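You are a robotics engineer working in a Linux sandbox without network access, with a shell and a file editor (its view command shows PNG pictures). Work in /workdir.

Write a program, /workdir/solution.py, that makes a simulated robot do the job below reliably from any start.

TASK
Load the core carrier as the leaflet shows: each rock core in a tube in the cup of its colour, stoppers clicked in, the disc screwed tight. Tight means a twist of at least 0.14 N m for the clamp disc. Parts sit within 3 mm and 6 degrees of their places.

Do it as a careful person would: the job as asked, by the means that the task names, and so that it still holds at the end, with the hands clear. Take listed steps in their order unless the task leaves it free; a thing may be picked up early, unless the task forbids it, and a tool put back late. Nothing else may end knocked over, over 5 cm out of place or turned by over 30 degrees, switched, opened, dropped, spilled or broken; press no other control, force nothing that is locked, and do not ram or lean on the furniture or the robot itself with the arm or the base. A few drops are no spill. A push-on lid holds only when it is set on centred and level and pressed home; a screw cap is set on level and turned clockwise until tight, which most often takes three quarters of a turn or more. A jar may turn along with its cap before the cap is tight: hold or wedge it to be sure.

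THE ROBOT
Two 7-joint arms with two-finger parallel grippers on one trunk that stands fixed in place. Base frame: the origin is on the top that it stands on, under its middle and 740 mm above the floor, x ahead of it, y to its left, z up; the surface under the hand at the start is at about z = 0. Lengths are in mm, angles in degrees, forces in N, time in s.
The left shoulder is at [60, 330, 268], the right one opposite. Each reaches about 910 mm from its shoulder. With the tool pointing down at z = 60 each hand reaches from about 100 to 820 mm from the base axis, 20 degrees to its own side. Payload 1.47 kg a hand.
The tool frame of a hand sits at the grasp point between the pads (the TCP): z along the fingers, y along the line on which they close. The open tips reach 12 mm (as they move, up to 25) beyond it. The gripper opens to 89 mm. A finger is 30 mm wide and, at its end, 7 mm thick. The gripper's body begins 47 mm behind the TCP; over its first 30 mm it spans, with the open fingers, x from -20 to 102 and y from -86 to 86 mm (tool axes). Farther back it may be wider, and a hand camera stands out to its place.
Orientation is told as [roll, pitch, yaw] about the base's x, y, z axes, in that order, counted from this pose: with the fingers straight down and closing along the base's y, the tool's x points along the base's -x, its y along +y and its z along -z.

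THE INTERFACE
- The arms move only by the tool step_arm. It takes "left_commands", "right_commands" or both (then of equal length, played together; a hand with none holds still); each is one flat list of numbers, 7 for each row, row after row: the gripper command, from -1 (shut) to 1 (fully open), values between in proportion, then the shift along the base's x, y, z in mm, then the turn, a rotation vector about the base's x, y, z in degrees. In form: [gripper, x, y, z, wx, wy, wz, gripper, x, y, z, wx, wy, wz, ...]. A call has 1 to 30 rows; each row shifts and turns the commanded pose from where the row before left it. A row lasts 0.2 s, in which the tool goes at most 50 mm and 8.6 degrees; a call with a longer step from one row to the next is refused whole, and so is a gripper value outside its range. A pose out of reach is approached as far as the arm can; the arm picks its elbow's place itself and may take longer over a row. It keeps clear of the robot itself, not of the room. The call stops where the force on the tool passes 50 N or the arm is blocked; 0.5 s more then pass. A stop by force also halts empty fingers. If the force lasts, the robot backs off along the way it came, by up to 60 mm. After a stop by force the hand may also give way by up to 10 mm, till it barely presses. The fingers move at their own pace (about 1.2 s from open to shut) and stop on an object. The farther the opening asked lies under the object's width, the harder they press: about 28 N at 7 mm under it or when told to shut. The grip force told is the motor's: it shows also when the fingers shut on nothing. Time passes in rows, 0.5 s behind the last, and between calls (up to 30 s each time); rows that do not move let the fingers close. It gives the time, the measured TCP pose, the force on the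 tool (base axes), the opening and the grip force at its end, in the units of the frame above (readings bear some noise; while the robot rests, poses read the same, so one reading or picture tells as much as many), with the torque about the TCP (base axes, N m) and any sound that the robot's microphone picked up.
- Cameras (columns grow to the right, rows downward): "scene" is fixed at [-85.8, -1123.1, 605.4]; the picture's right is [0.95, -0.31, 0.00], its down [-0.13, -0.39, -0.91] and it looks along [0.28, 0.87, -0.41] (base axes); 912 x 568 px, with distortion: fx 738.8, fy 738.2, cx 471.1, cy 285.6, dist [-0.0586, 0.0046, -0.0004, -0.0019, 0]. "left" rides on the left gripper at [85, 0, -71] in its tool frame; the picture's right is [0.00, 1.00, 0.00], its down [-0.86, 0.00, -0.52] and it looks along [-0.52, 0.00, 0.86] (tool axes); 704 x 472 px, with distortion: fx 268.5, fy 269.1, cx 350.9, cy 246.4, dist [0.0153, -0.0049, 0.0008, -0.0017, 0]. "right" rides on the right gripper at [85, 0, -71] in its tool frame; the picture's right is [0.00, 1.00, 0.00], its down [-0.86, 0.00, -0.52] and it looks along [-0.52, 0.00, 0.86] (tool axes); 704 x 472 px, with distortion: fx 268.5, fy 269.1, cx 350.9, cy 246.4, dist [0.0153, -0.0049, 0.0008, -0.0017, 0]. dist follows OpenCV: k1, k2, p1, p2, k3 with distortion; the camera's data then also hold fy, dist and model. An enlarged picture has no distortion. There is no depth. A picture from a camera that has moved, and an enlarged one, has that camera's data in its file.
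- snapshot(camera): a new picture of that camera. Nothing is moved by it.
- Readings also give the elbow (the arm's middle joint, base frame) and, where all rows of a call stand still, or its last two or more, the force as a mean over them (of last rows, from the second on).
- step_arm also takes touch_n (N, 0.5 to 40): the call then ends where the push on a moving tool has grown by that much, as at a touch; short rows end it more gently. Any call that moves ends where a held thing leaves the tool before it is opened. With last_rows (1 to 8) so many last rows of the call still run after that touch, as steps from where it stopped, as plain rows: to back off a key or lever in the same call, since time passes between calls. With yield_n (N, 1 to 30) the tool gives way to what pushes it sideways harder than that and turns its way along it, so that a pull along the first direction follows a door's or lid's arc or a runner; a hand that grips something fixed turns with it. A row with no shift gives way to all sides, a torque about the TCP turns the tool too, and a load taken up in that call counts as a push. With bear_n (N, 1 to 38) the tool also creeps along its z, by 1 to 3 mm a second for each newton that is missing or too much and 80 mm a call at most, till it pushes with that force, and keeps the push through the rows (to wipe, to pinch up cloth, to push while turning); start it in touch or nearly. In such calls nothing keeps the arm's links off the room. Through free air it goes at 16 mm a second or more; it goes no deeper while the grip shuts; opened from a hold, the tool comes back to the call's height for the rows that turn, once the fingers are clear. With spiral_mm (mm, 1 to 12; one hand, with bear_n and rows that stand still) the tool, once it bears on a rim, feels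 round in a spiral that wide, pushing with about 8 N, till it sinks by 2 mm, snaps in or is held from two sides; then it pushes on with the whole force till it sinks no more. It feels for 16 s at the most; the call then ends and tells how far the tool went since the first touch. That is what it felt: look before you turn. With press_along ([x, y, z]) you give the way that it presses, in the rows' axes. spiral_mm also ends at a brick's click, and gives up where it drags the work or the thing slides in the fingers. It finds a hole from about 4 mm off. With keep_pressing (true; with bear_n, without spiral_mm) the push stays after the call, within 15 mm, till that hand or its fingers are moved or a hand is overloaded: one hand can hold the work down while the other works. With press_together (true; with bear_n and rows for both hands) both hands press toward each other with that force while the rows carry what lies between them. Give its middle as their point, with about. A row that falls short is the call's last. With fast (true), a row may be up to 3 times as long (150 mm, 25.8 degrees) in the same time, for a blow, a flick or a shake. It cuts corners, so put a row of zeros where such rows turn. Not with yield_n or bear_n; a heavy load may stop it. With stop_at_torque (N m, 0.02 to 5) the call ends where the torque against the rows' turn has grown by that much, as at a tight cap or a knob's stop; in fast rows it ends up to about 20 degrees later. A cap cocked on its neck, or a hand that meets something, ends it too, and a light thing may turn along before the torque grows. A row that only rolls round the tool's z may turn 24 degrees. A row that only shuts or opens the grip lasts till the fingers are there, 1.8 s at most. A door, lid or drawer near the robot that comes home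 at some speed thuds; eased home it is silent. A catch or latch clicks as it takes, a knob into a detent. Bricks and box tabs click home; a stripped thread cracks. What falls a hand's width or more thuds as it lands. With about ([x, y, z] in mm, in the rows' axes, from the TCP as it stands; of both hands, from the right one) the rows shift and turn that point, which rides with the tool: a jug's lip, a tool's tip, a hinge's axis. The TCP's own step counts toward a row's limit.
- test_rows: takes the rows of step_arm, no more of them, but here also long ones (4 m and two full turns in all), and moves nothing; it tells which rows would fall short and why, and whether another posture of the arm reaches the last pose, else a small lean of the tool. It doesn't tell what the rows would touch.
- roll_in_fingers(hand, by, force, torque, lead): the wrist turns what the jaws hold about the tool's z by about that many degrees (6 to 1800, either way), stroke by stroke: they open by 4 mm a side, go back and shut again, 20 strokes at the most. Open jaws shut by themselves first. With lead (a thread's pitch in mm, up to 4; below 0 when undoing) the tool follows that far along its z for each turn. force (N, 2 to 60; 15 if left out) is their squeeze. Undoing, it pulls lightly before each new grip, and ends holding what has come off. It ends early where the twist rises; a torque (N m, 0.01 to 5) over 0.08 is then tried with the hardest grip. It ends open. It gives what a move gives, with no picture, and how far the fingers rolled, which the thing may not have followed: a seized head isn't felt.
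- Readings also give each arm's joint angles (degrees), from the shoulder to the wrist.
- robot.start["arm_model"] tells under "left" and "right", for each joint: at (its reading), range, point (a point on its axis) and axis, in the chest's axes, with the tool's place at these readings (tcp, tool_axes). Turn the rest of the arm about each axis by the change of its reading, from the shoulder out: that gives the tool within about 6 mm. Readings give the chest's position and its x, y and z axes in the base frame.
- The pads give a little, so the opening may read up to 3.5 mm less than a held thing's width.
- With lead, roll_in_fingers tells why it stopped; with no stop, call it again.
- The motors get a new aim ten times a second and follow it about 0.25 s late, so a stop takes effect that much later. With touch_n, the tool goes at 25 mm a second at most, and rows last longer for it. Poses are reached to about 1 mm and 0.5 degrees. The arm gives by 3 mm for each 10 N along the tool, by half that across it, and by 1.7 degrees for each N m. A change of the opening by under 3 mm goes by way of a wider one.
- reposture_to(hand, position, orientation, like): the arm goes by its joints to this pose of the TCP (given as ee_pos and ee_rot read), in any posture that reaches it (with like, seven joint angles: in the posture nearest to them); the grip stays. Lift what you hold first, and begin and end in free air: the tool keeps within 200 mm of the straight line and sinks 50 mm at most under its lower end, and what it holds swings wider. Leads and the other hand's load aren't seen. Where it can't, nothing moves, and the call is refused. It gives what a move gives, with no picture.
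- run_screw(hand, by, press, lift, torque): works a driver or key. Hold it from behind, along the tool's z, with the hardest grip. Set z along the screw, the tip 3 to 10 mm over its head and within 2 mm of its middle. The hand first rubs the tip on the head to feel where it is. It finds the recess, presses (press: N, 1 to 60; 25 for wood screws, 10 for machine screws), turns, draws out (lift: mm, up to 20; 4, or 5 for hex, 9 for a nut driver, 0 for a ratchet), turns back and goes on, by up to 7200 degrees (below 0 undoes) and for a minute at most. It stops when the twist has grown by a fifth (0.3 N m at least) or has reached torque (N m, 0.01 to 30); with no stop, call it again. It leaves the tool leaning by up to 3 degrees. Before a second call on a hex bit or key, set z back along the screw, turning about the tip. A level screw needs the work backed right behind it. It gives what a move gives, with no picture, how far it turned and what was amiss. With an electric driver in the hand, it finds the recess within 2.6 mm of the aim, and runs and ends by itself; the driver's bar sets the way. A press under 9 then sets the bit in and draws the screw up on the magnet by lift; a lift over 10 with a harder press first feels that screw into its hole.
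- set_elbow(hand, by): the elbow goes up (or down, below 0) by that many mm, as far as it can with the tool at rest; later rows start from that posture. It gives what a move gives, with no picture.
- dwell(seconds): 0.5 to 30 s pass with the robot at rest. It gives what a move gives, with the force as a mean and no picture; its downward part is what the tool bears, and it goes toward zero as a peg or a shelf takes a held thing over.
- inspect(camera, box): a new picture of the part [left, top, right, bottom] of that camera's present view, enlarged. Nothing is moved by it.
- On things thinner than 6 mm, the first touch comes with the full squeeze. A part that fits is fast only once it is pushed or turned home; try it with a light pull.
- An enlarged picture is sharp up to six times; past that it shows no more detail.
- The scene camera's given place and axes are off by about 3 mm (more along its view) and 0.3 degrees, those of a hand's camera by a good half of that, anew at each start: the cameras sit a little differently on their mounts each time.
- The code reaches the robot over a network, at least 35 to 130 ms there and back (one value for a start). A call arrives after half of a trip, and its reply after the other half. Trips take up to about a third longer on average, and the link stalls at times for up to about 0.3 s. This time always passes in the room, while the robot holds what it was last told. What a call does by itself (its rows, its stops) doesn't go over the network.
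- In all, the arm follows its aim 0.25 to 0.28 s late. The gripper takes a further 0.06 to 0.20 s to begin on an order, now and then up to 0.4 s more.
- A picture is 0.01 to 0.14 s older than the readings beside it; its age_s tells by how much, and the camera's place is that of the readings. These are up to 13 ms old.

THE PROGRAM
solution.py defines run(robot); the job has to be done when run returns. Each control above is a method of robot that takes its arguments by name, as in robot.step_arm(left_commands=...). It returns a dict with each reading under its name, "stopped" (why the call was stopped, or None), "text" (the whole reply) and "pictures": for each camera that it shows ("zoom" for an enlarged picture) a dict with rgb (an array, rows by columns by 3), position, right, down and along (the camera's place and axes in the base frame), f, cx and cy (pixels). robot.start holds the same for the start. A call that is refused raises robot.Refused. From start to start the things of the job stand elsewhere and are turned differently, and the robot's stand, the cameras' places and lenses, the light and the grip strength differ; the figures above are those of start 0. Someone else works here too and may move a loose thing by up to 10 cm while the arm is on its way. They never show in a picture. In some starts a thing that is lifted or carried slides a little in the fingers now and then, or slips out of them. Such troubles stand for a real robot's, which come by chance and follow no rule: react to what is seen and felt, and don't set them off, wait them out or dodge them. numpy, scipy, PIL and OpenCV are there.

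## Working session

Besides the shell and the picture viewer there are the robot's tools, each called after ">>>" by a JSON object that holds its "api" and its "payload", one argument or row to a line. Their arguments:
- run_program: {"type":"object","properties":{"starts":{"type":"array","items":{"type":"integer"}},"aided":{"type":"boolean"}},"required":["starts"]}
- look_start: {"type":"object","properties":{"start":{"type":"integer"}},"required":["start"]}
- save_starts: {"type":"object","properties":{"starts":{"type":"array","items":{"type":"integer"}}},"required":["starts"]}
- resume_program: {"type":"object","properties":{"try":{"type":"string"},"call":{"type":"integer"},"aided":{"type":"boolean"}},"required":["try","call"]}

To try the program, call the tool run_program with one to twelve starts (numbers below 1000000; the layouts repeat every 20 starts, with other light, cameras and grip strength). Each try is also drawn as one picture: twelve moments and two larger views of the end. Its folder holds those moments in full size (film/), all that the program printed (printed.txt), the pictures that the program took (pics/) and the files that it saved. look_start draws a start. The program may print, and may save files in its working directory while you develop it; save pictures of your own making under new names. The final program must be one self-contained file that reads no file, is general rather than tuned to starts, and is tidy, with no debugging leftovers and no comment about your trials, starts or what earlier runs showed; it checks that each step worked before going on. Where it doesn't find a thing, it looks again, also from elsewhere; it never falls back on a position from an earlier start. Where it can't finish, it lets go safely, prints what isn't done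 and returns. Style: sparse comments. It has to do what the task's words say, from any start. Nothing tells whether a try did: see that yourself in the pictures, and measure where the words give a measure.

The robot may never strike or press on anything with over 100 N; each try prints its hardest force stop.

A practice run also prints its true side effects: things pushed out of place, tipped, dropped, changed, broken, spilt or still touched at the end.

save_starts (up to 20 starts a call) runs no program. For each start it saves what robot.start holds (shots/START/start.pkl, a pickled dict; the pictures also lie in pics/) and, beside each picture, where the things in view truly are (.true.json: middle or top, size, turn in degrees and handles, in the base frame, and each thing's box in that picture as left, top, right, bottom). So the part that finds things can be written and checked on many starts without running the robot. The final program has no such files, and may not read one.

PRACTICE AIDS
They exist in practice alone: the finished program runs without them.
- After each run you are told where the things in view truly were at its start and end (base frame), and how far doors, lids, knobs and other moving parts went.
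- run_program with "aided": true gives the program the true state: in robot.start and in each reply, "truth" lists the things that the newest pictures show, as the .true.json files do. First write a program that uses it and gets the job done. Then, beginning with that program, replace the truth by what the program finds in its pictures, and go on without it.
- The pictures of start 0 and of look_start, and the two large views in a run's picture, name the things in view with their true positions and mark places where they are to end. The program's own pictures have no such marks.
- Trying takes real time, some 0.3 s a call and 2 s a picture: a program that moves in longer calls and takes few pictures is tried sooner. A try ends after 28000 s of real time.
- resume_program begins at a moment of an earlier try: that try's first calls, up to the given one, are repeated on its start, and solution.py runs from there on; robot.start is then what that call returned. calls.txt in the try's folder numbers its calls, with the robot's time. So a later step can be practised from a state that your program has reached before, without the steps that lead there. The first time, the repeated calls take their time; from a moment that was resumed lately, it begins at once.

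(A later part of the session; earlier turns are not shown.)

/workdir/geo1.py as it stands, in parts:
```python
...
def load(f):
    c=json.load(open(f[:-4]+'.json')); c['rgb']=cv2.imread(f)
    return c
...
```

```bash
cd /workdir; cut -c1-200 runs/005_start0/printed.txt | sed -E 's/ T \[[^]]*\]//; s/the force on the tool changed by as much?//; s/\((left|right) hand\)//' | sed -n '2,58p'; cd runs/005_start0/pics; python3 -c "
from PIL import Image
import glob
fs=sorted(glob.glob('*zoom.png'))
o=Image.new('RGB',(560*3,377*3))
for i,f in enumerate(fs[:8]+fs[-1:]): o.paste(Image.open(f).resize((560,377),Image.LANCZOS),((i%3)*560,(i//3)*377))
o.save('/workdir/pics/z.png'); print(fs)"
```

```text
l over cup -> [299.1, -26.1, 92.2] [0.3, 0.1, 134.6] F [0.0, -0.1, 0.5] 28.1 27.9  19.9 
l [299 -25  60] -> [299.3, -25.1, 66.8] [-0.6, 0.4, 134.7] F [1.8, -0.4, 1.2] 28.1 28.0 stopped in row 8 :  22.1 
l bear -> [299.5, -25.3, 66.6] [-0.5, 0.1, 135.2] F [0.6, 3.5, 9.0] 28.1 28.5  23.0 
l over cup -> [299.2, -75.2, 91.9] [0.1, -0.2, 44.9] F [-0.6, -0.4, -0.3] 28.1 27.9  42.9 
l [299 -75  60] -> [299.0, -74.9, 67.0] [-0.1, 0.2, 45.4] F [1.5, -0.4, 1.4] 28.1 27.7 stopped in row 8 :  45.2 
l bear -> [299.0, -75.1, 66.8] [-0.2, 0.1, 45.4] F [-0.3, 1.0, 8.2] 28.1 28.2  46.2 
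l over cup -> [351.2, -25.0, 91.9] [-0.2, -0.1, 44.9] F [0.1, 0.4, -0.3] 28.2 27.7  67.9 
l [351 -25  60] -> [351.2, -24.3, 85.3] [-0.2, 0.1, 44.9] F [-1.9, -1.3, 0.4] 28.2 27.8 stopped in row 5 :  69.4 
l bear -> [350.6, -25.0, 84.8] [-0.2, 0.1, 44.9] F [-3.9, -0.7, 5.8] 28.2 28.3  70.3 
l over cup -> [349.4, -72.6, 91.5] [-0.4, -0.2, 134.6] F [0.2, -0.4, -0.4] 27.5 28.2  89.6 
l [349.  -72.5  60. ] -> [350.2, -74.5, 67.1] [0.4, 0.5, 134.8] F [1.6, -2.7, 0.0] 27.5 27.9 stopped in row 8 :  92.0 
l bear -> [350.3, -74.6, 67.0] [0.2, 0.5, 135.3] F [-1.4, -0.4, 11.4] 27.5 28.4  92.9 
r over tube -> [300.0, -24.1, 126.3] [-0.2, -0.1, -45.1] F [0.7, -0.5, -0.4] 19.7 28.0  121.1 
r [299 -25  91] -> [298.8, -25.0, 90.7] [0.2, 0.0, -45.1] F [0.3, -0.3, -0.5] 19.7 27.5  123.3 
r grip 30 -> [298.9, -25.2, 90.5] [0.1, 0.1, -45.1] F [-0.4, 1.1, 0.1] 30.2 0.1  124.4 
r over tube -> [299.4, -75.1, 126.5] [0.0, 0.4, -135.5] F [0.3, 0.9, -0.9] 19.2 27.9  141.4 
r [299 -75  91] -> [298.6, -74.1, 90.8] [-0.2, -0.3, -135.0] F [0.9, -0.4, -0.2] 19.2 28.0  143.5 
r grip 30 -> [298.6, -74.0, 90.8] [-0.2, -0.3, -135.0] F [-0.3, -0.4, 0.1] 30.2 0.0  144.7 
r over tube -> [350.3, -24.7, 125.9] [0.0, -0.1, -135.1] F [0.7, 0.5, -0.6] 19.1 27.7  161.1 
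r [350 -25  91] -> [350.1, -25.3, 90.7] [0.0, -0.1, -135.1] F [-0.1, 0.1, 0.0] 19.1 27.8  163.3 
r grip 30 -> [350.1, -25.3, 90.6] [0.0, -0.1, -135.1] F [0.0, -0.5, -1.3] 30.1 0.0  164.4 
r over tube -> [348.9, -72.7, 126.3] [-0.1, 0.0, -45.1] F [-0.8, -0.1, -0.3] 19.4 27.8  182.0 
r [349 -73  91] -> [349.0, -73.0, 90.7] [0.2, -0.2, -44.8] F [1.6, -3.2, 1.6] 19.4 28.2  184.1 
r grip 30 -> [348.6, -72.5, 90.5] [0.1, -0.1, -44.8] F [0.9, -0.2, 1.1] 30.1 0.0  185.1 
l over tube -> [298.7, -26.0, 102.9] [-0.1, 0.0, 135.1] F [-0.4, 0.8, -0.2] 28.5 28.2  207.9 
l [299 -25  86] -> [298.7, -25.5, 92.7] [-0.5, 0.0, 135.2] F [2.0, 0.9, -1.9] 28.5 28.3 stopped in row 7 :  209.9 ['heard: snap
l bear 5 -> [299.1, -25.9, 92.5] [-0.5, -0.1, 135.2] F [1.5, 3.3, 5.7] 28.5 28.0  211.0 
l bear 10 -> [299.4, -25.8, 92.5] [-0.5, -0.1, 135.2] F [0.5, 4.4, 9.9] 28.5 28.5  212.2 
l bear 15 -> [300.0, -26.2, 92.4] [-0.6, -0.1, 135.1] F [-1.3, 7.3, 15.2] 28.5 27.5  213.4 
l bear 20 -> [300.4, -26.6, 92.4] [-0.5, 0.1, 135.2] F [-1.8, 6.4, 19.2] 28.5 27.9  214.5 
l bear 30 -> [301.5, -27.9, 92.4] [-0.4, 0.5, 135.1] F [-2.5, 9.5, 28.4] 28.5 27.6  215.7 
l grip 38 -> [300.9, -27.8, 92.7] [-0.4, 0.5, 135.0] F [0.7, 0.5, 0.1] 38.5 0.2  217.7 
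l over tube -> [298.3, -74.8, 103.2] [-0.5, 0.3, 44.9] F [-0.4, 0.1, 0.4] 28.7 28.3  236.0 
l [299 -75  86] -> [299.4, -76.0, 90.6] [0.2, 0.0, 44.9] F [0.5, 0.4, 0.1] 28.7 28.5 stopped in row 8 :  238.2 ['heard: snap']
l bear 5 -> [299.6, -76.4, 90.6] [0.3, 0.0, 44.9] F [-1.0, 2.8, 6.6] 28.7 27.7  239.3 
l bear 10 -> [299.7, -76.4, 90.5] [0.4, 0.0, 44.9] F [-2.8, 2.8, 11.2] 28.7 27.9  240.5 
l bear 15 -> [299.7, -76.5, 90.5] [0.4, 0.0, 44.9] F [-4.1, 5.2, 17.8] 28.7 27.7  241.7 
l bear 20 -> [299.7, -76.6, 90.4] [0.3, -0.1, 44.9] F [-3.5, 6.7, 20.5] 28.7 28.2  242.8 
l bear 30 -> [300.4, -78.0, 90.1] [0.2, -0.1, 44.9] F [-5.8, 10.7, 30.6] 29.2 27.2  244.0 
l grip 38 -> [300.2, -77.7, 90.5] [0.2, 0.0, 44.9] F [-0.9, -0.3, 0.6] 37.8 0.0  246.1 
l over tube -> [350.8, -25.4, 103.2] [0.3, 0.0, 44.7] F [-0.1, -0.5, -0.6] 28.9 28.0  263.1 
l [350 -25  86] -> [350.2, -24.3, 91.2] [0.0, -0.3, 45.3] F [1.4, 0.2, 0.9] 28.9 27.9 stopped in row 8 :  265.3 ['heard: snap']
l bear 5 -> [349.9, -24.5, 91.1] [-0.1, -0.4, 45.3] F [0.7, 2.0, 5.5] 28.9 27.5  266.5 
l bear 10 -> [350.2, -24.8, 91.1] [0.0, -0.4, 45.2] F [-0.7, 3.7, 10.6] 28.9 27.4  267.6 
l bear 15 -> [350.3, -25.1, 90.8] [0.1, -0.5, 45.2] F [-0.9, 4.7, 14.0] 28.9 28.2  268.8 
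l bear 20 -> [350.9, -26.0, 90.7] [0.0, -0.5, 45.2] F [-1.9, 5.8, 20.3] 28.9 28.4  269.9 
l bear 30 -> [351.7, -26.5, 90.2] [-0.3, -0.5, 45.2] F [-3.9, 9.2, 30.4] 28.9 28.1  271.1 
l grip 38 -> [351.0, -26.4, 90.9] [-0.2, -0.5, 45.2] F [-0.3, 0.0, 0.2] 37.5 0.1  273.2 
l over tube -> [349.1, -72.9, 103.4] [0.0, 0.0, 134.9] F [-0.8, 0.7, -0.3] 28.7 27.9  291.3 
l [349 -73  86] -> [349.4, -73.5, 97.2] [0.0, -0.1, 134.9] F [-0.2, -0.2, -0.5] 28.7 28.1 stopped in row 5 :  293.0 
l bear 5 -> [350.4, -73.9, 94.9] [0.0, 0.1, 134.9] F [0.6, -0.1, 3.2] 28.7 27.9  294.1 
l bear 10 -> [350.8, -75.0, 90.9] [0.1, 0.5, 134.9] F [0.9, -2.6, 6.1] 28.7 28.0  295.3 ['heard: snap']
l bear 15 -> [351.4, -75.8, 90.5] [0.1, 0.4, 134.9] F [-0.3, 1.7, 14.6] 28.7 27.4  296.4 
l bear 20 -> [351.9, -76.3, 90.5] [0.0, 0.6, 134.9] F [-1.5, 1.0, 20.0] 28.7 27.4  297.6 
l bear 30 -> [351.9, -78.1, 89.6] [0.0, 0.8, 134.9] F [-4.5, 4.1, 29.9] 28.7 28.1  298.8 
l grip 38 -> [351.5, -77.6, 89.9] [0.1, 0.8, 134.9] F [0.1, -0.3, 0.3] 37.5 0.0  300.8 
r [324 -50 180] -> [326.2, -50.9, 179.5] [0.1, 0.0, -90.0] F [-0.4, 0.5, -1.3] 31.5 28.1  320.9 
['095_zoom.png', '115_zoom.png', '181_zoom.png', '200_zoom.png', '286_zoom.png', '288_zoom.png', '304_zoom.png', '306_zoom.png', '311_zoom.png', '314_zoom.png', '316_zoom.png', '319_zoom.png']
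```

View /workdir/pics/z.png

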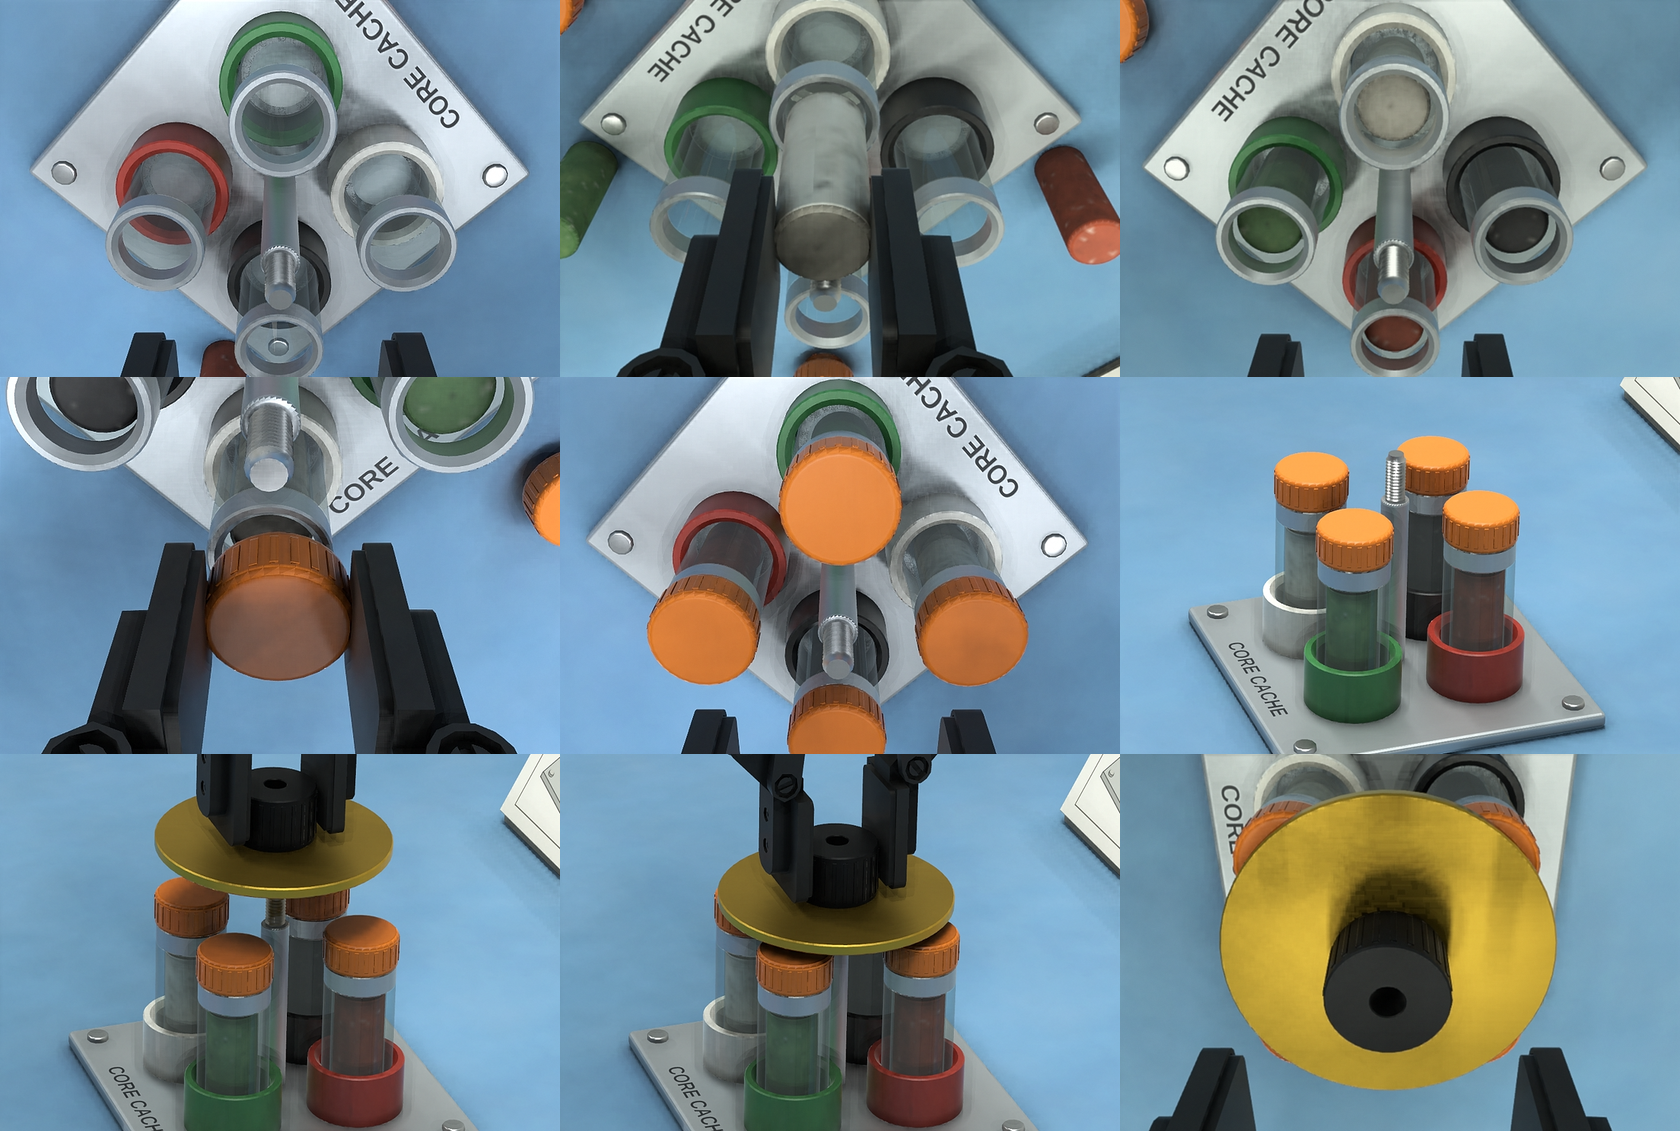

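```bash
cd /workdir
mkdir -p src; cat > src/a_head.py <<'E'
"""Loads the core carrier: tubes, rock cores, stoppers, then the clamp disc."""
from dataclasses import dataclass, field

import cv2
import numpy as np
from scipy import ndimage, optimize
from scipy.spatial.transform import Rotation

X, Y, Z = np.eye(3)
DOWN = np.diag([-1.0, 1.0, -1.0])
E
cat > src/b_geom.py <<'E'


# ---------------------------------------------------------------- geometry

def turn(axis, degrees):
    return Rotation.from_rotvec(np.asarray(axis) * degrees, degrees=True).as_matrix()


def rotvec(R):
    return Rotation.from_matrix(R).as_rotvec(degrees=True)


def unit(v):
    return v / (np.linalg.norm(v, axis=-1, keepdims=True) + 1e-12)


def wrap(degrees):
    return (degrees + 180) % 360 - 180


def bearing(v):
    return np.degrees(np.arctan2(v[1], v[0]))


def heading(degrees):
    return np.array([np.cos(np.radians(degrees)), np.sin(np.radians(degrees)), 0.0])


def at_height(p, z):
    return np.array([p[0], p[1], z], float)


def gap(a, b):
    return float(np.hypot(a[0] - b[0], a[1] - b[1]))


def tool(yaw, lean=0.0):
    """Tool axes, pointing down; a positive lean brings the camera over the TCP."""
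    return turn(Z, yaw) @ turn(Y, lean) @ DOWN


def yaw_of(R):
    return bearing(R[:, 1]) - 90


def tip_reach(opening):
    return float(np.interp(opening, [20, 28, 45, 60, 75, 89], [25.2, 25, 23.7, 21.4, 17.7, 12.2]))


def beads(a, b, radius, n):
    return np.c_[np.linspace(a, b, n), np.full(n, radius)]


def hand_spheres(opening):
    """The fingers, gripper and camera as spheres [x, y, z, r] in the tool frame."""
    tip, half = tip_reach(opening), opening / 2
    out = [beads([0, -36, -70], [0, 36, -70], 24, 4), beads([0, -25, -105], [0, 25, -105], 38, 2),
           beads([0, 0, -140], [-45, 0, -120], 36, 2), beads([88, 0, -82], [45, 0, -118], 23, 3)]
    for s in (-1, 1):
        out += [beads([x, s * (half + 4), tip - 3], [x, s * (half + 4), tip - 44], 4.5, 6)
                for x in (-11.5, -4, 4, 11.5)]
        out += [beads([x, s * (half + 10), tip - 13], [x, s * (half + 10), tip - 44], 5.5, 5)
                for x in (-4.5, 4.5)]
        out.append(beads([0, s * (half + 15), tip - 50], [0, s * (48 + half * 0.55), -66], 14, 4))
    return np.vstack(out)


def moved(spheres, p, R):
    return np.c_[spheres[:, :3] @ R.T + p, spheres[:, 3]]


def clear_of_posts(spheres, posts):
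    """Least distance of the spheres to upright cylinders [x, y, r, top]."""
    if not len(posts):
        return np.inf
    posts = np.asarray(posts, float)
    side = np.linalg.norm(spheres[:, None, :2] - posts[:, :2], axis=2) - posts[:, 2]
    over = spheres[:, 2:3] - posts[:, 3]
    d = np.hypot(side.clip(0), over.clip(0)) + np.maximum(side, over).clip(None, 0)
    return float((d - spheres[:, 3:]).min())


def clear_of_spheres(a, b):
    d = np.linalg.norm(a[:, None, :3] - b[:, :3], axis=2)
    return float((d - a[:, 3:] - b[:, 3]).min())


# The robot's own stand: camera mast with its foot and bracket, and the arms' columns.
MAST = np.vstack([beads([0, 0, 130], [-290, 0, 1000], 21, 36), beads([50, 0, 125], [-90, 0, 125], 31, 7)])
STAND = [(0, 0, 54, 52), (0, 0, 40, 120)] + [post for y in (330, -330) for post in
                                             ((60, y, 64, 12), (60, y, 47, 300), (0, y, 25, 50))]
E
cat > src/c_arm.py <<'E'


# ---------------------------------------------------------------- arms

class Trouble(Exception):
    """A step did not go as planned."""


class Arm:
    def __init__(self, rig, side):
        self.rig, self.side = rig, side
        self.sign = 1 if side == "left" else -1
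        model = rig.robot.start["arm_model"][side]
        chest = np.array(rig.robot.start["chest position"], float)
        self.zero = np.array(model["at"], float)
        self.limits = np.array(model["range"], float)
        self.points = np.array(model["point"], float) + chest
        self.axes = unit(np.array(model["axis"], float))
        self.skews = np.array([np.cross(np.eye(3), a) for a in self.axes])
        self.tcp = np.array(model["tcp"], float) + chest
        self.tool_axes = Rotation.from_matrix(np.array(model["tool_axes"]).T).as_matrix()
        self.shoulder = self.points[0]
        self.grip = 1.0
        self.mount = np.zeros(6)
        self.calibrated = False
        self.load = None

    def reading(self, name):
        return np.array(self.rig.state[f"{self.side}_{name}"], float)

    pos = property(lambda self: self.reading("ee_pos"))
    R = property(lambda self: Rotation.from_euler("xyz", self.reading("ee_rot"), degrees=True).as_matrix() @ DOWN)
    joints = property(lambda self: self.reading("joint angles"))
    opening = property(lambda self: float(self.reading("opening")))
    force = property(lambda self: self.reading("ft_force"))

    def forward(self, q):
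        """TCP, tool axes, and each joint's point and axis at the joint angles q."""
        a = np.radians(q - self.zero)[:, None, None]
        turns = np.eye(3) + np.sin(a) * self.skews + (1 - np.cos(a)) * self.skews @ self.skews
        R, t, points, axes = np.eye(3), np.zeros(3), [], []
        for Q, p, axis in zip(turns, self.points, self.axes):
            points.append(R @ p + t)
            axes.append(R @ axis)
            R = R @ Q
            t = points[-1] - R @ p
        return R @ self.tcp + t, R @ self.tool_axes, np.array(points), np.array(axes)

    def solve(self, q, p, R, steps=3, free=1.0):
        """Least joint motion from q to a pose, as the arm itself makes it; None if out of reach."""
        q = np.array(q, float)
        for _ in range(steps + 1):
            p0, R0, points, axes = self.forward(q)
            error = np.r_[(p - p0) / 1000, np.radians(rotvec(R @ R0.T))]
            if np.abs(error).max() < 2e-3:
                inside = (q > self.limits[:, 0] + 2) & (q < self.limits[:, 1] - 2)
                return q if inside.all() else None
            J = np.vstack([np.cross(axes, p0 - points).T / 1000, axes.T]) * free
            step = np.degrees(J.T @ np.linalg.solve(J @ J.T + 1e-6 * np.eye(6), error))
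            q += step * min(1, 25 / np.abs(step).max())
        return None

    def azimuth(self, p):
        return bearing(p - self.shoulder)

    def twist(self, p, R):
        """The tool's yaw against the arm's plane; 0 is the middle of the wrist's range."""
        return wrap(yaw_of(R) - self.azimuth(p) - 180)

    def upright_posture(self, p, R):
        """The posture with the elbow on top."""
        seed = [-self.sign * self.azimuth(p), -10, 0, 130, 0, 60, self.sign * self.twist(p, R)]
        return self.solve(seed, p, R, 25, np.array([1, 1, 0, 1, 1, 1, 1]))

    def link_spheres(self, q):
        _, _, P, A = self.forward(q)
        bend = P[3] + (P[4] - P[3]) @ A[4] * A[4]
        knee = P[3] + P[4] - bend + 0.35 * (bend - P[3])
        return np.vstack([beads((P[1] + P[2]) / 2, P[3], 55, 3), beads(P[3], knee, 48, 3),
                          beads(knee, P[4], 42, 5), beads(P[4], P[6], 45, 3)])

    def send(self, steps, **options):
        """Plays rows of shift and turn, 30 to a call; returns why it stopped, if it did."""
        for i in range(0, len(steps), 30):
            rows = [float(v) for step in steps[i:i + 30] for v in (self.grip, *step)]
            reply = self.rig.call("step_arm", **{f"{self.side}_commands": rows}, **options)
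            if reply["stopped"]:
                return reply["stopped"]
        return None

    def steps(self, poses):
        poses = [(self.pos, self.R)] + list(poses)
        return [np.r_[p1 - p0, rotvec(R1 @ R0.T)] for (p0, R0), (p1, R1) in zip(poses, poses[1:])]

    def in_reach(self, poses):
        stride = -(-len(poses) // 30)
        steps = self.steps(poses[::-1][::stride][::-1])
        rows = [float(v) for step in steps for v in (self.grip, *step)]
        reply = self.rig.call("test_rows", **{f"{self.side}_commands": rows})
        self.why = reply["text"]  # DEV
        return "fall short" not in reply["text"]

    def off(self, p, R):
        return np.linalg.norm(self.pos - p), np.linalg.norm(rotvec(R @ self.R.T))

    def follow(self, poses):
        stopped = self.send(self.steps(poses))
        shift, angle = self.off(*poses[-1])
        if stopped or shift > 8 or angle > 3:
            raise Trouble(f"the {self.side} hand fell {shift:.0f} mm short: {stopped}")

    def go(self, p, R=None, pace=35):
        self.follow(line((self.pos, self.R), (p, self.R if R is None else R), pace))

    def feel(self, p, R=None, newton=4, pace=8):
        """Moves slowly to p; true if something was touched on the way."""
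        poses = line((self.pos, self.R), (p, self.R if R is None else R), pace)
        return bool(self.send(self.steps(poses), touch_n=newton))

    def settle(self, p, R, within=0.6):
        for gain in (1, 0.8, 0.7, 0.7, 0.7, 0.7):
            if gap(self.pos, p) < within and self.off(p, R)[0] < 1.2 and self.off(p, R)[1] < 0.6:
                break
            self.send([gain * step for step in self.steps(line((self.pos, self.R), (p, R), 10))])
        if self.off(p, R)[0] > 3:
            raise Trouble(f"the {self.side} hand does not come to its place")

    def rest(self):
        self.send([np.zeros(6)])

    def set_opening(self, opening):
        self.grip = float(np.clip(opening / 44.5 - 1, -1, 1))
        self.rest()

    def bear(self, newton, rows=3, **options):
        return self.send([np.zeros(6)] * rows, bear_n=newton, press_along=[0, 0, -1], **options)


def line(start, end, pace=35):
    (p0, R0), (p1, R1) = start, end
    w = rotvec(R1 @ R0.T)
    n = int(max(np.linalg.norm(p1 - p0) / pace, np.linalg.norm(w) / 7.5)) + 1
    return [(p0 + (p1 - p0) * k / n, turn(w, k / n) @ R0) for k in range(1, n + 1)]


def swing(arm, start, end, round_shoulder):
    """Poses from start to end that keep the wrist's twist in its range."""
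    (p0, R0), (p1, R1) = start, end
    polar = [np.array([gap(p, arm.shoulder), arm.azimuth(p), p[2]]) for p in (p0, p1)]
    yaw0 = polar[0][1] + 180 + arm.twist(p0, R0)
    yaw1 = polar[1][1] + 180 + arm.twist(p1, R1)
    lean0, lean1 = turn(Z, -yaw0) @ R0, turn(Z, -yaw1) @ R1
    w = rotvec(lean1 @ lean0.T)
    n = int(max(np.linalg.norm(p1 - p0) / 28, np.hypot(yaw1 - yaw0, np.linalg.norm(w)) / 7.5)) + 1
    poses = []
    for s in np.arange(1, n + 1) / n:
        r, azimuth, z = polar[0] + s * (polar[1] - polar[0])
        p = at_height(arm.shoulder + r * heading(azimuth), z) if round_shoulder else p0 + s * (p1 - p0)
        poses.append((p, turn(Z, yaw0 + s * (yaw1 - yaw0)) @ turn(w, s) @ lean0))
    return poses
E
cat > ex_reach.py <<'E'

import time
class Rig:
    def __init__(self,robot):
        self.robot=robot; self.state=dict(robot.start)
        self.arms=[Arm(self,'left'),Arm(self,'right')]
    def call(self,name,**k):
        r=getattr(self.robot,name)(**k)
        if 'left_ee_pos' in r: self.state=r
        return r
def euler(R): return [float(v) for v in Rotation.from_matrix(R@DOWN).as_euler('xyz',degrees=True)]
def repost(rig,a,p,R,q=None):
    q=a.upright_posture(p,R) if q is None else q
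    t=rig.state['time_s']
    r=rig.call('reposture_to',hand=a.side,position=[float(v) for v in p],orientation=euler(R),like=[float(v) for v in q])
    print('reposture',a.side,np.round(q),a.joints,a.pos,round(r['time_s']-t,1),r['stopped'])
def run(robot):
    import json
    rig=Rig(robot); L,Rr=rig.arms
    def place(a,az,r=330,z=300):
        p=at_height(a.shoulder+r*heading(az*a.sign),z); R=tool(az*a.sign+180)
        a.follow(swing(a,(a.pos,a.R),(p,R),True)); repost(rig,a,p,R)
    place(L,50); place(Rr,50)
    log=[]
    spots=[(51,-90),(89,102),(94,48),(43,-121),(180,298),(175,330),(166,255),(108,20),(28,-90),(72,-222),(-23,-122),(48,-224),(132,-244),(155,-274)]
    for a in (Rr,L):
        place(a,-25,z=220)
        for (x,y) in spots:
            y=-abs(y)
            res=[];t0=time.time()
            for lean in (0,20,-20,32,-32):
                for yaw in range(0,360,30):
                    R=tool(yaw,lean); g=np.array([x,y,11.])-R[:,2]*24.5
                    H=moved(hand_spheres(42),g,R)
                    if min(clear_of_posts(H,STAND),clear_of_spheres(H,MAST))<5 or a.upright_posture(g,R) is None: continue
                    top=at_height(g,170)
                    best=None
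                    for via in (None,260,340):
                        way=[(a.pos,a.R)]
                        if via:
                            if gap(g,a.shoulder)>via: continue
                            az=np.clip(a.azimuth(g),-70,70)
                            way.append((at_height(a.shoulder+via*heading(az),190),turn(Z,az-a.azimuth(g))@R))
                        way.append((top,R))
                        poses=[p for s,e in zip(way,way[1:]) for p in swing(a,s,e,True)]+line((top,R),(g,R))
                        q=a.joints
                        for p in poses:
                            q=a.solve(q,*p)
                            if q is None: break
                        if q is None: best=best or 'k'; continue
                        ok=a.in_reach(poses)
                        log.append(dict(side=a.side,x=x,y=y,yaw=yaw,lean=lean,via=via,ok=ok,why=a.why,n=len(poses),q=list(q)))
                        best='OK' if ok else ('b' if 'body' in a.why else 'o' if 'other arm' in a.why else 'j' if 'joint' in a.why else '?')+('+' if 'another' in a.why else '')
                        if ok: break
                    res.append(f'{yaw}/{lean}:{best}')
                if sum('OK' in r for r in res)>=4: break
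            print(a.side,(x,y),round(time.time()-t0),' '.join(res))
        place(a,50)
    json.dump(log,open('reach.json','w'))
E
cat src/a_head.py src/b_geom.py src/c_arm.py ex_reach.py > solution.py; python3 -c "
import solution as S,pickle,numpy as np
class R: start=pickle.load(open('shots/0/start.pkl','rb'))
rig=S.Rig(R)
for a in rig.arms:
    print(a.forward(a.joints)[0],a.pos,a.twist(a.pos,a.R),a.upright_posture(a.pos,a.R))
    p=S.at_height(a.shoulder+330*S.heading(50*a.sign),300); R=S.tool(50*a.sign+180); print(a.upright_posture(p,R))
    q=a.joints
    for ps in S.swing(a,(a.pos,a.R),(p,R),True): q=a.solve(q,*ps)
    print(q)
"
```

```text
[379.14072175  99.27212867 365.66304943] [379.   98.9 365.1] -144.08702770953988 [ 3.59105560e+01 -1.59129753e+01  0.00000000e+00  1.11138514e+02
 -3.77027291e-03  8.47792220e+01 -1.44092718e+02]
[-4.99885541e+01 -2.92536124e+01  0.00000000e+00  1.32429669e+02
 -2.44297069e-03  7.68339011e+01  8.67591999e-03]
[-19.32491919 -32.60560301 -23.8071137  132.07601463 -12.82441786
  78.55705297  12.86968188]
[ 388.16661663 -251.29447347  306.47382077] [ 388.6 -251.5  306.6] 166.56823274675503 [ 1.34475730e+01 -2.77120850e+01  0.00000000e+00  1.30261074e+02
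 -2.63128773e-02  7.73551849e+01 -1.66540533e+02]
[-5.00071756e+01 -2.92781424e+01  0.00000000e+00  1.32451539e+02
 -2.46406867e-03  7.68280295e+01 -4.55906809e-04]
[ -4.64693984 -37.13199205 -34.15715548 131.53266066 -20.06636802
  81.10359951  20.18213892]
```

>>> {"api": "run_program", "payload": {
  "starts": [0],
  "aided": true
}}

```text
start 0: the program ran to its end; ended at 61 s after 366 calls; force stops 0; side effects: none; picture: runs/006_start0/film.png
truly, at the start (base frame, mm): core tube middle [242.0, 213.0, 29.0], turned 106.0 degrees; red rock core middle [404.0, -4.0, 22.0], turned 14.0 degrees; core tube middle [468.0, 37.0, 29.0], turned 140.0 degrees; black rock core middle [265.0, -213.0, 22.0], turned 125.0 degrees; core tube middle [452.0, 267.0, 29.0], turned -48.0 degrees; white rock core middle [270.0, -256.0, 22.0], turned 45.0 degrees; core tube middle [222.0, 67.0, 29.0], turned -47.0 degrees; green rock core middle [275.0, -129.0, 22.0], turned 121.0 degrees; tube stopper middle [211.0, 161.0, 10.0], turned 31.0 degrees; tube stopper middle [393.0, 56.0, 10.0], turned -133.0 degrees; tube stopper middle [223.0, -78.0, 10.0], turned -105.0 degrees; tube stopper middle [423.0, -154.0, 10.0], turned -44.0 degrees; clamp disc middle [362.0, -305.0, 12.0], turned 81.0 degrees; core carrier leaflet middle [614.0, -50.0, 133.0], turned -90.0 degrees
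truly, at the end (base frame, mm): core tube middle [242.0, 213.0, 29.0], turned 106.0 degrees; red rock core middle [404.0, -4.0, 22.0], turned 14.0 degrees; core tube middle [468.0, 37.0, 29.0], turned 140.0 degrees; black rock core middle [265.0, -213.0, 22.0], turned 125.0 degrees; core tube middle [452.0, 267.0, 29.0], turned -48.0 degrees; white rock core middle [270.0, -256.0, 22.0], turned 45.0 degrees; core tube middle [222.0, 67.0, 29.0], turned -47.0 degrees; green rock core middle [275.0, -129.0, 22.0], turned 121.0 degrees; tube stopper middle [211.0, 161.0, 10.0], turned 31.0 degrees; tube stopper middle [393.0, 56.0, 10.0], turned -133.0 degrees; tube stopper middle [223.0, -78.0, 10.0], turned -105.0 degrees; tube stopper middle [423.0, -154.0, 10.0], turned -44.0 degrees; clamp disc middle [362.0, -305.0, 12.0], turned 81.0 degrees
.5  299.3] 1.7 None
reposture left [ 25. -27.   0. 144.  -0.  63.   0.] [ 24.4 -27.2   0.4 144.1   0.4  63.   -0.4] [358.9 190.6 220.1] 1.5 None
left (51, -90) 2 0/20:OK 330/20:OK 60/-20:o+ 90/-20:o+ 120/-20:o+ 150/-20:OK 180/-20:OK
left (89, -102) 1 0/0:OK 30/0:OK 60/0:OK 90/0:OK 150/0:OK 180/0:OK 210/0:OK 240/0:OK
left (94, -48) 1 90/-20:b+ 120/-20:OK 150/-20:OK 180/-20:OK 0/32:OK 30/32:OK
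left (43, -121) 1 0/0:OK 30/0:OK 60/0:OK 90/0:OK 120/0:OK 150/0:OK 180/0:OK 210/0:OK 330/0:OK
left (180, -298) 10 60/0:o 90/0:o 120/0:o 150/0:o 240/0:o 270/0:k 300/0:o 330/0:o 0/20:o 30/20:o 60/20:o+ 90/20:o 330/20:o+ 150/-20:o+ 180/-20:o+ 210/-20:o+ 240/-20:o+ 270/-20:o 0/32:o+ 30/32:o+ 60/32:o+ 90/32:o 180/-32:OK 210/-32:OK 240/-32:o+ 270/-32:o
left (175, -330) 7 60/0:o 120/0:o 240/0:o 300/0:o 30/20:o 60/20:o 180/-20:o+ 210/-20:o+ 240/-20:o 0/32:o+ 30/32:o+ 60/32:o 90/32:o 180/-32:OK 210/-32:OK 240/-32:o 270/-32:o
left (166, -255) 13 0/0:o 90/0:o 120/0:o 150/0:o 180/0:o 240/0:o 270/0:k 300/0:o 330/0:o 0/20:o+ 30/20:o 60/20:o 90/20:o+ 120/20:o 300/20:o 330/20:o 120/-20:o 150/-20:o 180/-20:o+ 210/-20:o+ 240/-20:o+ 270/-20:k 300/-20:o 0/32:o+ 30/32:o+ 60/32:o+ 90/32:o+ 120/32:o 330/32:o+ 150/-32:o+ 180/-32:o+ 210/-32:OK 240/-32:o+ 270/-32:o+ 300/-32:o
left (108, -20) 0 120/-20:OK 150/-20:OK 180/-20:OK 210/-20:OK
left (28, -90) 5 330/20:OK 60/-20:o+ 90/-20:o+ 120/-20:o+ 150/-20:OK 0/32:b 210/32:b 240/32:k 300/32:o 330/32:OK 30/-32:o 60/-32:o 90/-32:o 120/-32:o 150/-32:OK 180/-32:b
left (72, -222) 7 30/20:o 120/20:o 150/20:o 210/-20:o 240/-20:o+ 300/-20:o+ 330/-20:o 0/32:o 30/32:o 60/32:o+ 90/32:o+ 120/32:o+ 150/32:o 180/-32:o 210/-32:o 240/-32:OK 300/-32:o+ 330/-32:o
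left (-23, -122) 1 0/0:OK 30/0:OK 60/0:OK 90/0:OK 120/0:OK 150/0:OK 180/0:OK 210/0:OK 330/0:OK
left (48, -224) 8 30/20:o 150/20:o 210/-20:o 240/-20:o+ 300/-20:o+ 330/-20:o 30/32:o 60/32:o+ 90/32:o+ 120/32:o+ 150/32:o 180/32:o 0/-32:o 210/-32:o 240/-32:o+ 300/-32:o+ 330/-32:o
left (132, -244) 9 0/0:o 180/0:o 0/20:o 90/20:o 120/20:o 330/20:o 150/-20:o 180/-20:o 210/-20:o+ 240/-20:o+ 270/-20:k 300/-20:o 0/32:o 30/32:o+ 60/32:o+ 90/32:o+ 120/32:o 330/32:o 150/-32:o 180/-32:o 210/-32:o+ 240/-32:o+ 300/-32:o
left (155, -274) 6 90/20:o 330/20:o 150/-20:o 180/-20:o+ 210/-20:o+ 240/-20:o+ 270/-20:k 0/32:o+ 30/32:o+ 60/32:o+ 120/32:o 330/32:k 150/-32:k 180/-32:o+ 210/-32:o+ 240/-32:o+ 300/-32:o
reposture left [-50. -29.   0. 132.  -0.  77.   0.] [-51.1 -29.3   1.  132.5   0.4  76.8  -0.4] [271.8 582.5 299.4] 1.5 None
```

```bash
cd /workdir; head -20 runs/006_start0/printed.txt | cut -c1-420; ls runs/006_start0; tail -3 runs/006_start0/calls.txt; grep -c . runs/006_start0/calls.txt
```

```text
reposture left [-50. -29.   0. 132.  -0.  77.   0.] [-50.9 -29.3   0.6 132.5   0.4  76.7  -0.5] [271.8 583.  299.5] 1.4 None
reposture right [-50. -29.   0. 132.  -0.  77.  -0.] [-51.  -29.4   0.8 132.6   0.2  76.7  -0.3] [ 271.7 -582.8  299.7] 1.7 None
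reposture right [ 25. -27.   0. 144.  -0.  63.  -0.] [ 2.430e+01 -2.720e+01  7.000e-01  1.441e+02  2.000e-01  6.290e+01
 -1.000e-01] [ 358.9 -190.7  220. ] 1.4 None
right (51, -90) 1 0/20:OK 330/20:k 150/-20:OK 180/-20:OK 0/32:OK 330/32:k
right (89, -102) 1 0/0:OK 30/0:OK 60/0:OK 90/0:OK 150/0:OK 180/0:OK 210/0:OK 240/0:OK
right (94, -48) 1 120/-20:OK 150/-20:OK 180/-20:OK 0/32:OK 30/32:OK
right (43, -121) 1 0/20:OK 30/20:OK 180/20:OK 0/-20:OK 180/-20:OK 210/-20:OK
right (180, -298) 3 180/-20:OK 210/-20:OK 60/32:OK 90/32:b 300/32:b 330/32:OK
right (175, -330) 5 30/32:OK 60/32:b 300/32:b 330/32:OK 120/-32:b 150/-32:OK 180/-32:OK 210/-32:OK 240/-32:b
right (166, -255) 3 60/20:b 210/-20:OK 240/-20:OK 0/32:OK 90/32:OK 330/32:b+
right (108, -20) 1 120/-20:OK 150/-20:OK 180/-20:OK 210/-20:OK
right (28, -90) 5 0/32:b 210/32:b 330/32:k 30/-32:b 150/-32:OK 180/-32:b
right (72, -222) 5 30/32:b 120/32:OK 150/32:b 210/-32:b 240/-32:OK 270/-32:OK 300/-32:OK 330/-32:b
right (-23, -122) 3 0/0:OK 30/0:OK 60/0:OK 90/0:OK 120/0:OK 150/0:OK 180/0:OK 210/0:OK 330/0:b+
right (48, -224) 4 30/32:b 60/32:OK 150/32:b 210/-32:b 240/-32:OK 270/-32:OK 300/-32:OK 330/-32:b
right (132, -244) 4 0/32:b 90/32:OK 120/32:b 180/-32:b 210/-32:OK 240/-32:OK 270/-32:OK 300/-32:k
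right (155, -274) 5 0/32:OK 90/32:b 330/32:b 150/-32:b 180/-32:OK 210/-32:OK 240/-32:OK 270/-32:b
reposture right [-50. -29.   0. 132.  -0.  77.  -0.] [-50.4 -29.2   0.3 132.5   0.3  76.8  -0.3] [ 272.1 -582.5  299.3] 1.7 None
reposture left [ 25. -27.   0. 144.  -0.  63.   0.] [ 24.4 -27.2   0.4 144.1   0.4  63.   -0.4] [358.9 190.6 220.1] 1.5 None
calls.txt
film
film.png
pics
printed.txt
reach.json
solution.py
364 55.2 s test_rows
365 59.0 s step_arm
366 60.5 s reposture_to
366
```

>>> {"api": "save_starts", "payload": {
  "starts": [20,21,22,23,24,25,26,27,28,29,30,31,32,33,34,35,36,37,38,39]
}}

```text
shots/20: start.pkl, pics/000_scene.true.json, pics/000_right.true.json, pics/000_left.true.json
shots/21: start.pkl, pics/000_scene.true.json, pics/000_right.true.json, pics/000_left.true.json
shots/22: start.pkl, pics/000_scene.true.json, pics/000_right.true.json, pics/000_left.true.json
shots/23: start.pkl, pics/000_scene.true.json, pics/000_right.true.json, pics/000_left.true.json
shots/24: start.pkl, pics/000_scene.true.json, pics/000_right.true.json, pics/000_left.true.json
shots/25: start.pkl, pics/000_scene.true.json, pics/000_right.true.json, pics/000_left.true.json
shots/26: start.pkl, pics/000_scene.true.json, pics/000_right.true.json, pics/000_left.true.json
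shots/27: start.pkl, pics/000_scene.true.json, pics/000_right.true.json, pics/000_left.true.json
shots/28: start.pkl, pics/000_scene.true.json, pics/000_right.true.json, pics/000_left.true.json
shots/29: start.pkl, pics/000_scene.true.json, pics/000_right.true.json, pics/000_left.true.json
shots/30: start.pkl, pics/000_scene.true.json, pics/000_right.true.json, pics/000_left.true.json
shots/31: start.pkl, pics/000_scene.true.json, pics/000_right.true.json, pics/000_left.true.json
shots/32: start.pkl, pics/000_scene.true.json, pics/000_right.true.json, pics/000_left.true.json
shots/33: start.pkl, pics/000_scene.true.json, pics/000_right.true.json, pics/000_left.true.json
shots/34: start.pkl, pics/000_scene.true.json, pics/000_right.true.json, pics/000_left.true.json
shots/35: start.pkl, pics/000_scene.true.json, pics/000_right.true.json, pics/000_left.true.json
shots/36: start.pkl, pics/000_scene.true.json, pics/000_right.true.json, pics/000_left.true.json
shots/37: start.pkl, pics/000_scene.true.json, pics/000_right.true.json, pics/000_left.true.json
shots/38: start.pkl, pics/000_scene.true.json, pics/000_right.true.json, pics/000_left.true.json
shots/39: start.pkl, pics/000_scene.true.json, pics/000_right.true.json, pics/000_left.true.json
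```

```bash
cd /workdir
cat > col1.py <<'E'
import pickle,json,numpy as np,cv2,collections
np.set_printoptions(precision=2,suppress=True,linewidth=160)
S=collections.defaultdict(list); cams=set()
for s in range(40):
    d=pickle.load(open(f'shots/{s}/start.pkl','rb'))
    for c in('left','right'):
        p=d['pictures'][c]; im=p['rgb'].astype(np.float32)+4
        cams.add((p['f'],p['cx'],p['cy'],p['rgb'].shape,tuple(np.round(np.array(p['position'])-d[c+'_ee_pos'],-1))))
        L=np.log(im); f=np.stack([L[...,0]-L[...,1],L[...,2]-L[...,1],L.mean(2)],-1)
        m=(f[...,1]-f[...,0]>.3)&(im[...,2]>70); t=np.median(f[m],0); S['table'].append(t)
        M=np.array([p['right'],p['down'],p['along']])
        for th in json.load(open(f'shots/{s}/pics/000_{c}.true.json'))['things']:
            if 'box' not in th: continue
            x,y,_=th['centre']; h=th['size'][2]; n=th['name']
            pts={n:[x,y,h]}
            if n=='core tube': pts={'tube foot':[x,y,3]}
            if n=='clamp disc': pts={n:[x-30,y,4],'knob':[x+8,y,24]}
            if 'leaflet' in n: continue
            if 'rock' in n: pts[n+' side']=[x,y,10]
            for k,P in pts.items():
                uv=cv2.projectPoints(((np.array(P)-p['position'])@M.T)[None],np.zeros(3),np.zeros(3),np.array([[p['f'],0,p['cx']],[0,p['fy'],p['cy']],[0,0,1]]),p['dist'])[0].ravel()
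                u,v=np.round(uv).astype(int)
                if 2<u<700 and 2<v<280: S[k].append(f[v-1:v+2,u-1:u+2].mean((0,1))-t)
print(cams)
for k,v in sorted(S.items()):
    v=np.array(v); print(f'{k:22s}',len(v),*[np.percentile(v[:,i],[2,15,50,85,98]) for i in range(3)])
E
python3 col1.py; diff <(python3 -c "
import json
for s in range(20): print(sorted((t['name'],t['centre']) for t in json.load(open(f'shots/{s}/pics/000_scene.true.json'))['things'])[:3])") <(python3 -c "
import json
for s in range(20,40): print(sorted((t['name'],t['centre']) for t in json.load(open(f'shots/{s}/pics/000_scene.true.json'))['things'])[:3])") | head -12
```

```text
{(268.5, 350.9, 246.4, (472, 704, 3), (np.float64(-90.0), np.float64(-0.0), np.float64(70.0))), (268.5, 350.9, 246.4, (472, 704, 3), (np.float64(-80.0), np.float64(-0.0), np.float64(70.0)))}
black rock core        46 [0.26 0.29 0.3  0.3  0.31] [-0.2  -0.2  -0.19 -0.17 -0.16] [-0.83 -0.73 -0.63 -0.56 -0.5 ]
black rock core side   51 [0.17 0.2  0.23 0.29 0.3 ] [-0.19 -0.18 -0.12 -0.09 -0.07] [-1.49 -1.42 -1.26 -0.97 -0.52]
clamp disc             39 [0.32 0.34 0.46 0.51 0.52] [-1.21 -1.19 -1.14 -0.89 -0.75] [-0.48 -0.4   0.19  0.34  0.45]
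green rock core        34 [0.   0.01 0.01 0.02 0.02] [-0.57 -0.56 -0.56 -0.55 -0.51] [-0.42 -0.38 -0.26 -0.15 -0.12]
green rock core side   37 [-0.07 -0.05 -0.    0.03  0.06] [-0.57 -0.56 -0.52 -0.49 -0.47] [-1.12 -1.01 -0.8  -0.25 -0.12]
knob                   41 [0.26 0.27 0.3  0.34 0.38] [-0.36 -0.2  -0.17 -0.16 -0.14] [-1.25 -1.14 -0.93 -0.59 -0.53]
red rock core          43 [0.79 0.87 0.89 0.91 0.92] [-0.42 -0.41 -0.4  -0.38 -0.33] [-0.52 -0.43 -0.36 -0.26 -0.17]
red rock core side     46 [0.78 0.8  0.84 0.89 0.92] [-0.4  -0.39 -0.35 -0.3  -0.27] [-1.21 -1.12 -1.01 -0.43 -0.32]
table                  80 [-0.35 -0.33 -0.3  -0.27 -0.26] [0.12 0.15 0.19 0.21 0.24] [4.63 4.81 4.89 5.01 5.08]
tube foot              203 [0.17 0.19 0.2  0.25 0.29] [-0.19 -0.18 -0.17 -0.15 -0.12] [-0.28 -0.15 -0.03  0.3   0.59]
tube stopper           183 [0.68 0.77 0.83 0.87 0.89] [-1.14 -1.06 -0.85 -0.69 -0.58] [-0.3  -0.2  -0.1   0.07  0.18]
white rock core        49 [0.29 0.31 0.32 0.32 0.33] [-0.26 -0.26 -0.25 -0.24 -0.22] [0.26 0.34 0.44 0.5  0.54]
white rock core side   53 [0.22 0.25 0.27 0.31 0.32] [-0.25 -0.24 -0.2  -0.18 -0.17] [-0.43 -0.31 -0.18  0.43  0.52]
7,10c7,10
< [('black rock core', [344.0, -157.0, 22.0]), ('clamp disc', [168.0, -134.0, 12.0]), ('core carrier leaflet', [610.0, 64.0, 133.0])]
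< [('black rock core', [259.0, -139.0, 22.0]), ('clamp disc', [233.0, -307.0, 12.0]), ('core carrier leaflet', [540.0, -36.0, 133.0])]
< [('black rock core', [438.0, -241.0, 22.0]), ('core carrier leaflet', [610.0, -125.0, 133.0]), ('core tube', [298.0, -26.0, 29.0])]
< [('black rock core', [341.0, 168.0, 22.0]), ('clamp disc', [337.0, -319.0, 12.0]), ('core carrier leaflet', [614.0, 62.0, 133.0])]
---
> [('black rock core', [344.0, -157.0, 22.0]), ('core carrier leaflet', [610.0, 64.0, 133.0]), ('core tube', [355.0, 247.0, 29.0])]
> [('black rock core', [259.0, -139.0, 22.0]), ('clamp disc', [234.0, -307.0, 12.0]), ('core carrier leaflet', [540.0, -36.0, 133.0])]
> [('black rock core', [438.0, -241.0, 22.0]), ('clamp disc', [97.0, -116.0, 12.0]), ('core carrier leaflet', [610.0, -124.0, 133.0])]
> [('black rock core', [341.0, 168.0, 22.0]), ('clamp disc', [336.0, -319.0, 12.0]), ('core carrier leaflet', [614.0, 62.0, 133.0])]
13,14c13,14
< [('black rock core', [107.0, 20.0, 22.0]), ('clamp disc', [291.0, -74.0, 12.0]), ('core carrier leaflet', [607.0, 30.0, 133.0])]
```

```bash
cd /workdir; cat > ex_data.py <<'E'

import json
class Rig:
    def __init__(self,robot):
        self.robot=robot; self.state=dict(robot.start)
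        self.arms=[Arm(self,'left'),Arm(self,'right')]
    def call(self,name,**k):
        r=getattr(self.robot,name)(**k)
        if 'left_ee_pos' in r: self.state=r
        return r
def euler(R): return [float(v) for v in Rotation.from_matrix(R@DOWN).as_euler('xyz',degrees=True)]
def run(robot):
    rig=Rig(robot); L,Rr=rig.arms; log=[]; truth={}
    def note(r):
        for t in r.get('truth',[]) if isinstance(r.get('truth'),list) else r.get('truth',{}).get('things',[]):
            truth[(t['name'],round(t['yaw']/3),round(t['centre'][0]/9),round(t['centre'][1]/9))]=t
    note(robot.start)
    def shot(a,tag,box=None):
        r=robot.inspect(camera=a.side,box=box) if box else robot.snapshot(camera=a.side)
        note(r); log.append(dict(tag=tag,side=a.side,p=list(a.pos),R=a.R.tolist(),opening=a.opening,truth=r.get('truth')))
    def go(a,p,R): a.follow(swing(a,(a.pos,a.R),(np.array(p,float),R),True)); a.rest()
    def park(a):
        go(a,at_height(a.shoulder+330*heading(45*a.sign),300),tool(65*a.sign))
    for a in sorted(rig.arms,key=lambda a:-a.sign*a.pos[1]):
        a.go(at_height(a.pos,330)); park(a)
        q=a.upright_posture(a.pos,a.R)
        rig.call('reposture_to',hand=a.side,position=list(map(float,a.pos)),orientation=euler(a.R),like=list(map(float,q)))
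    lf=[t for t in truth.values() if 'leaflet' in t['name']][0]
    c=np.array(lf['centre'])-290*heading(lf['yaw']+90)
    for a in rig.arms:
        s=a.sign
        for (x,y,z,yaw,lean) in [(400,350,290,25,0),(370,310,260,20,35),(400,110,290,0,0),(330,100,260,0,35)]:
            go(a,(x,s*y,z),tool(s*yaw,lean)); shot(a,'survey')
        for tw in (-110,0,110):
            R=tool(a.azimuth(c)+180+s*tw)
            try:
                p=at_height(c,140)-15*R[:,0]
                poses=swing(a,(a.pos,a.R),(p,R),True)
                if not a.in_reach(poses): print('skip',a.side,tw,a.why); continue
                go(a,p,R); shot(a,'calib',[251,130,451,264])
            except Trouble as e: print(e)
        done=set()
        for t in list(truth.values()):
            p=np.array(t['centre'])
            if t['name'] in done or 'leaflet' in t['name'] or p[0]<230 or p[0]>c[0]+140 or (p[1]-c[1])*s<0 or gap(p,a.shoulder)<270 or len(done)>=3: continue
            done.add(t['name'])
            try:
                a.go(at_height(a.pos,160)); R=tool(a.azimuth(p)+180-s*120); a.grip=0
                go(a,at_height(p,160),R); go(a,at_height(p,135 if gap(p,c)<130 else 110),R); shot(a,'hover')
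            except Trouble as e: print(e)
        a.go(at_height(a.pos,200)); park(a)
    json.dump(dict(log=log,truth=list(truth.values())),open('log.json','w'))
E
cat src/a_head.py src/b_geom.py src/c_arm.py ex_data.py > solution.py
```

```text
(no output)
```

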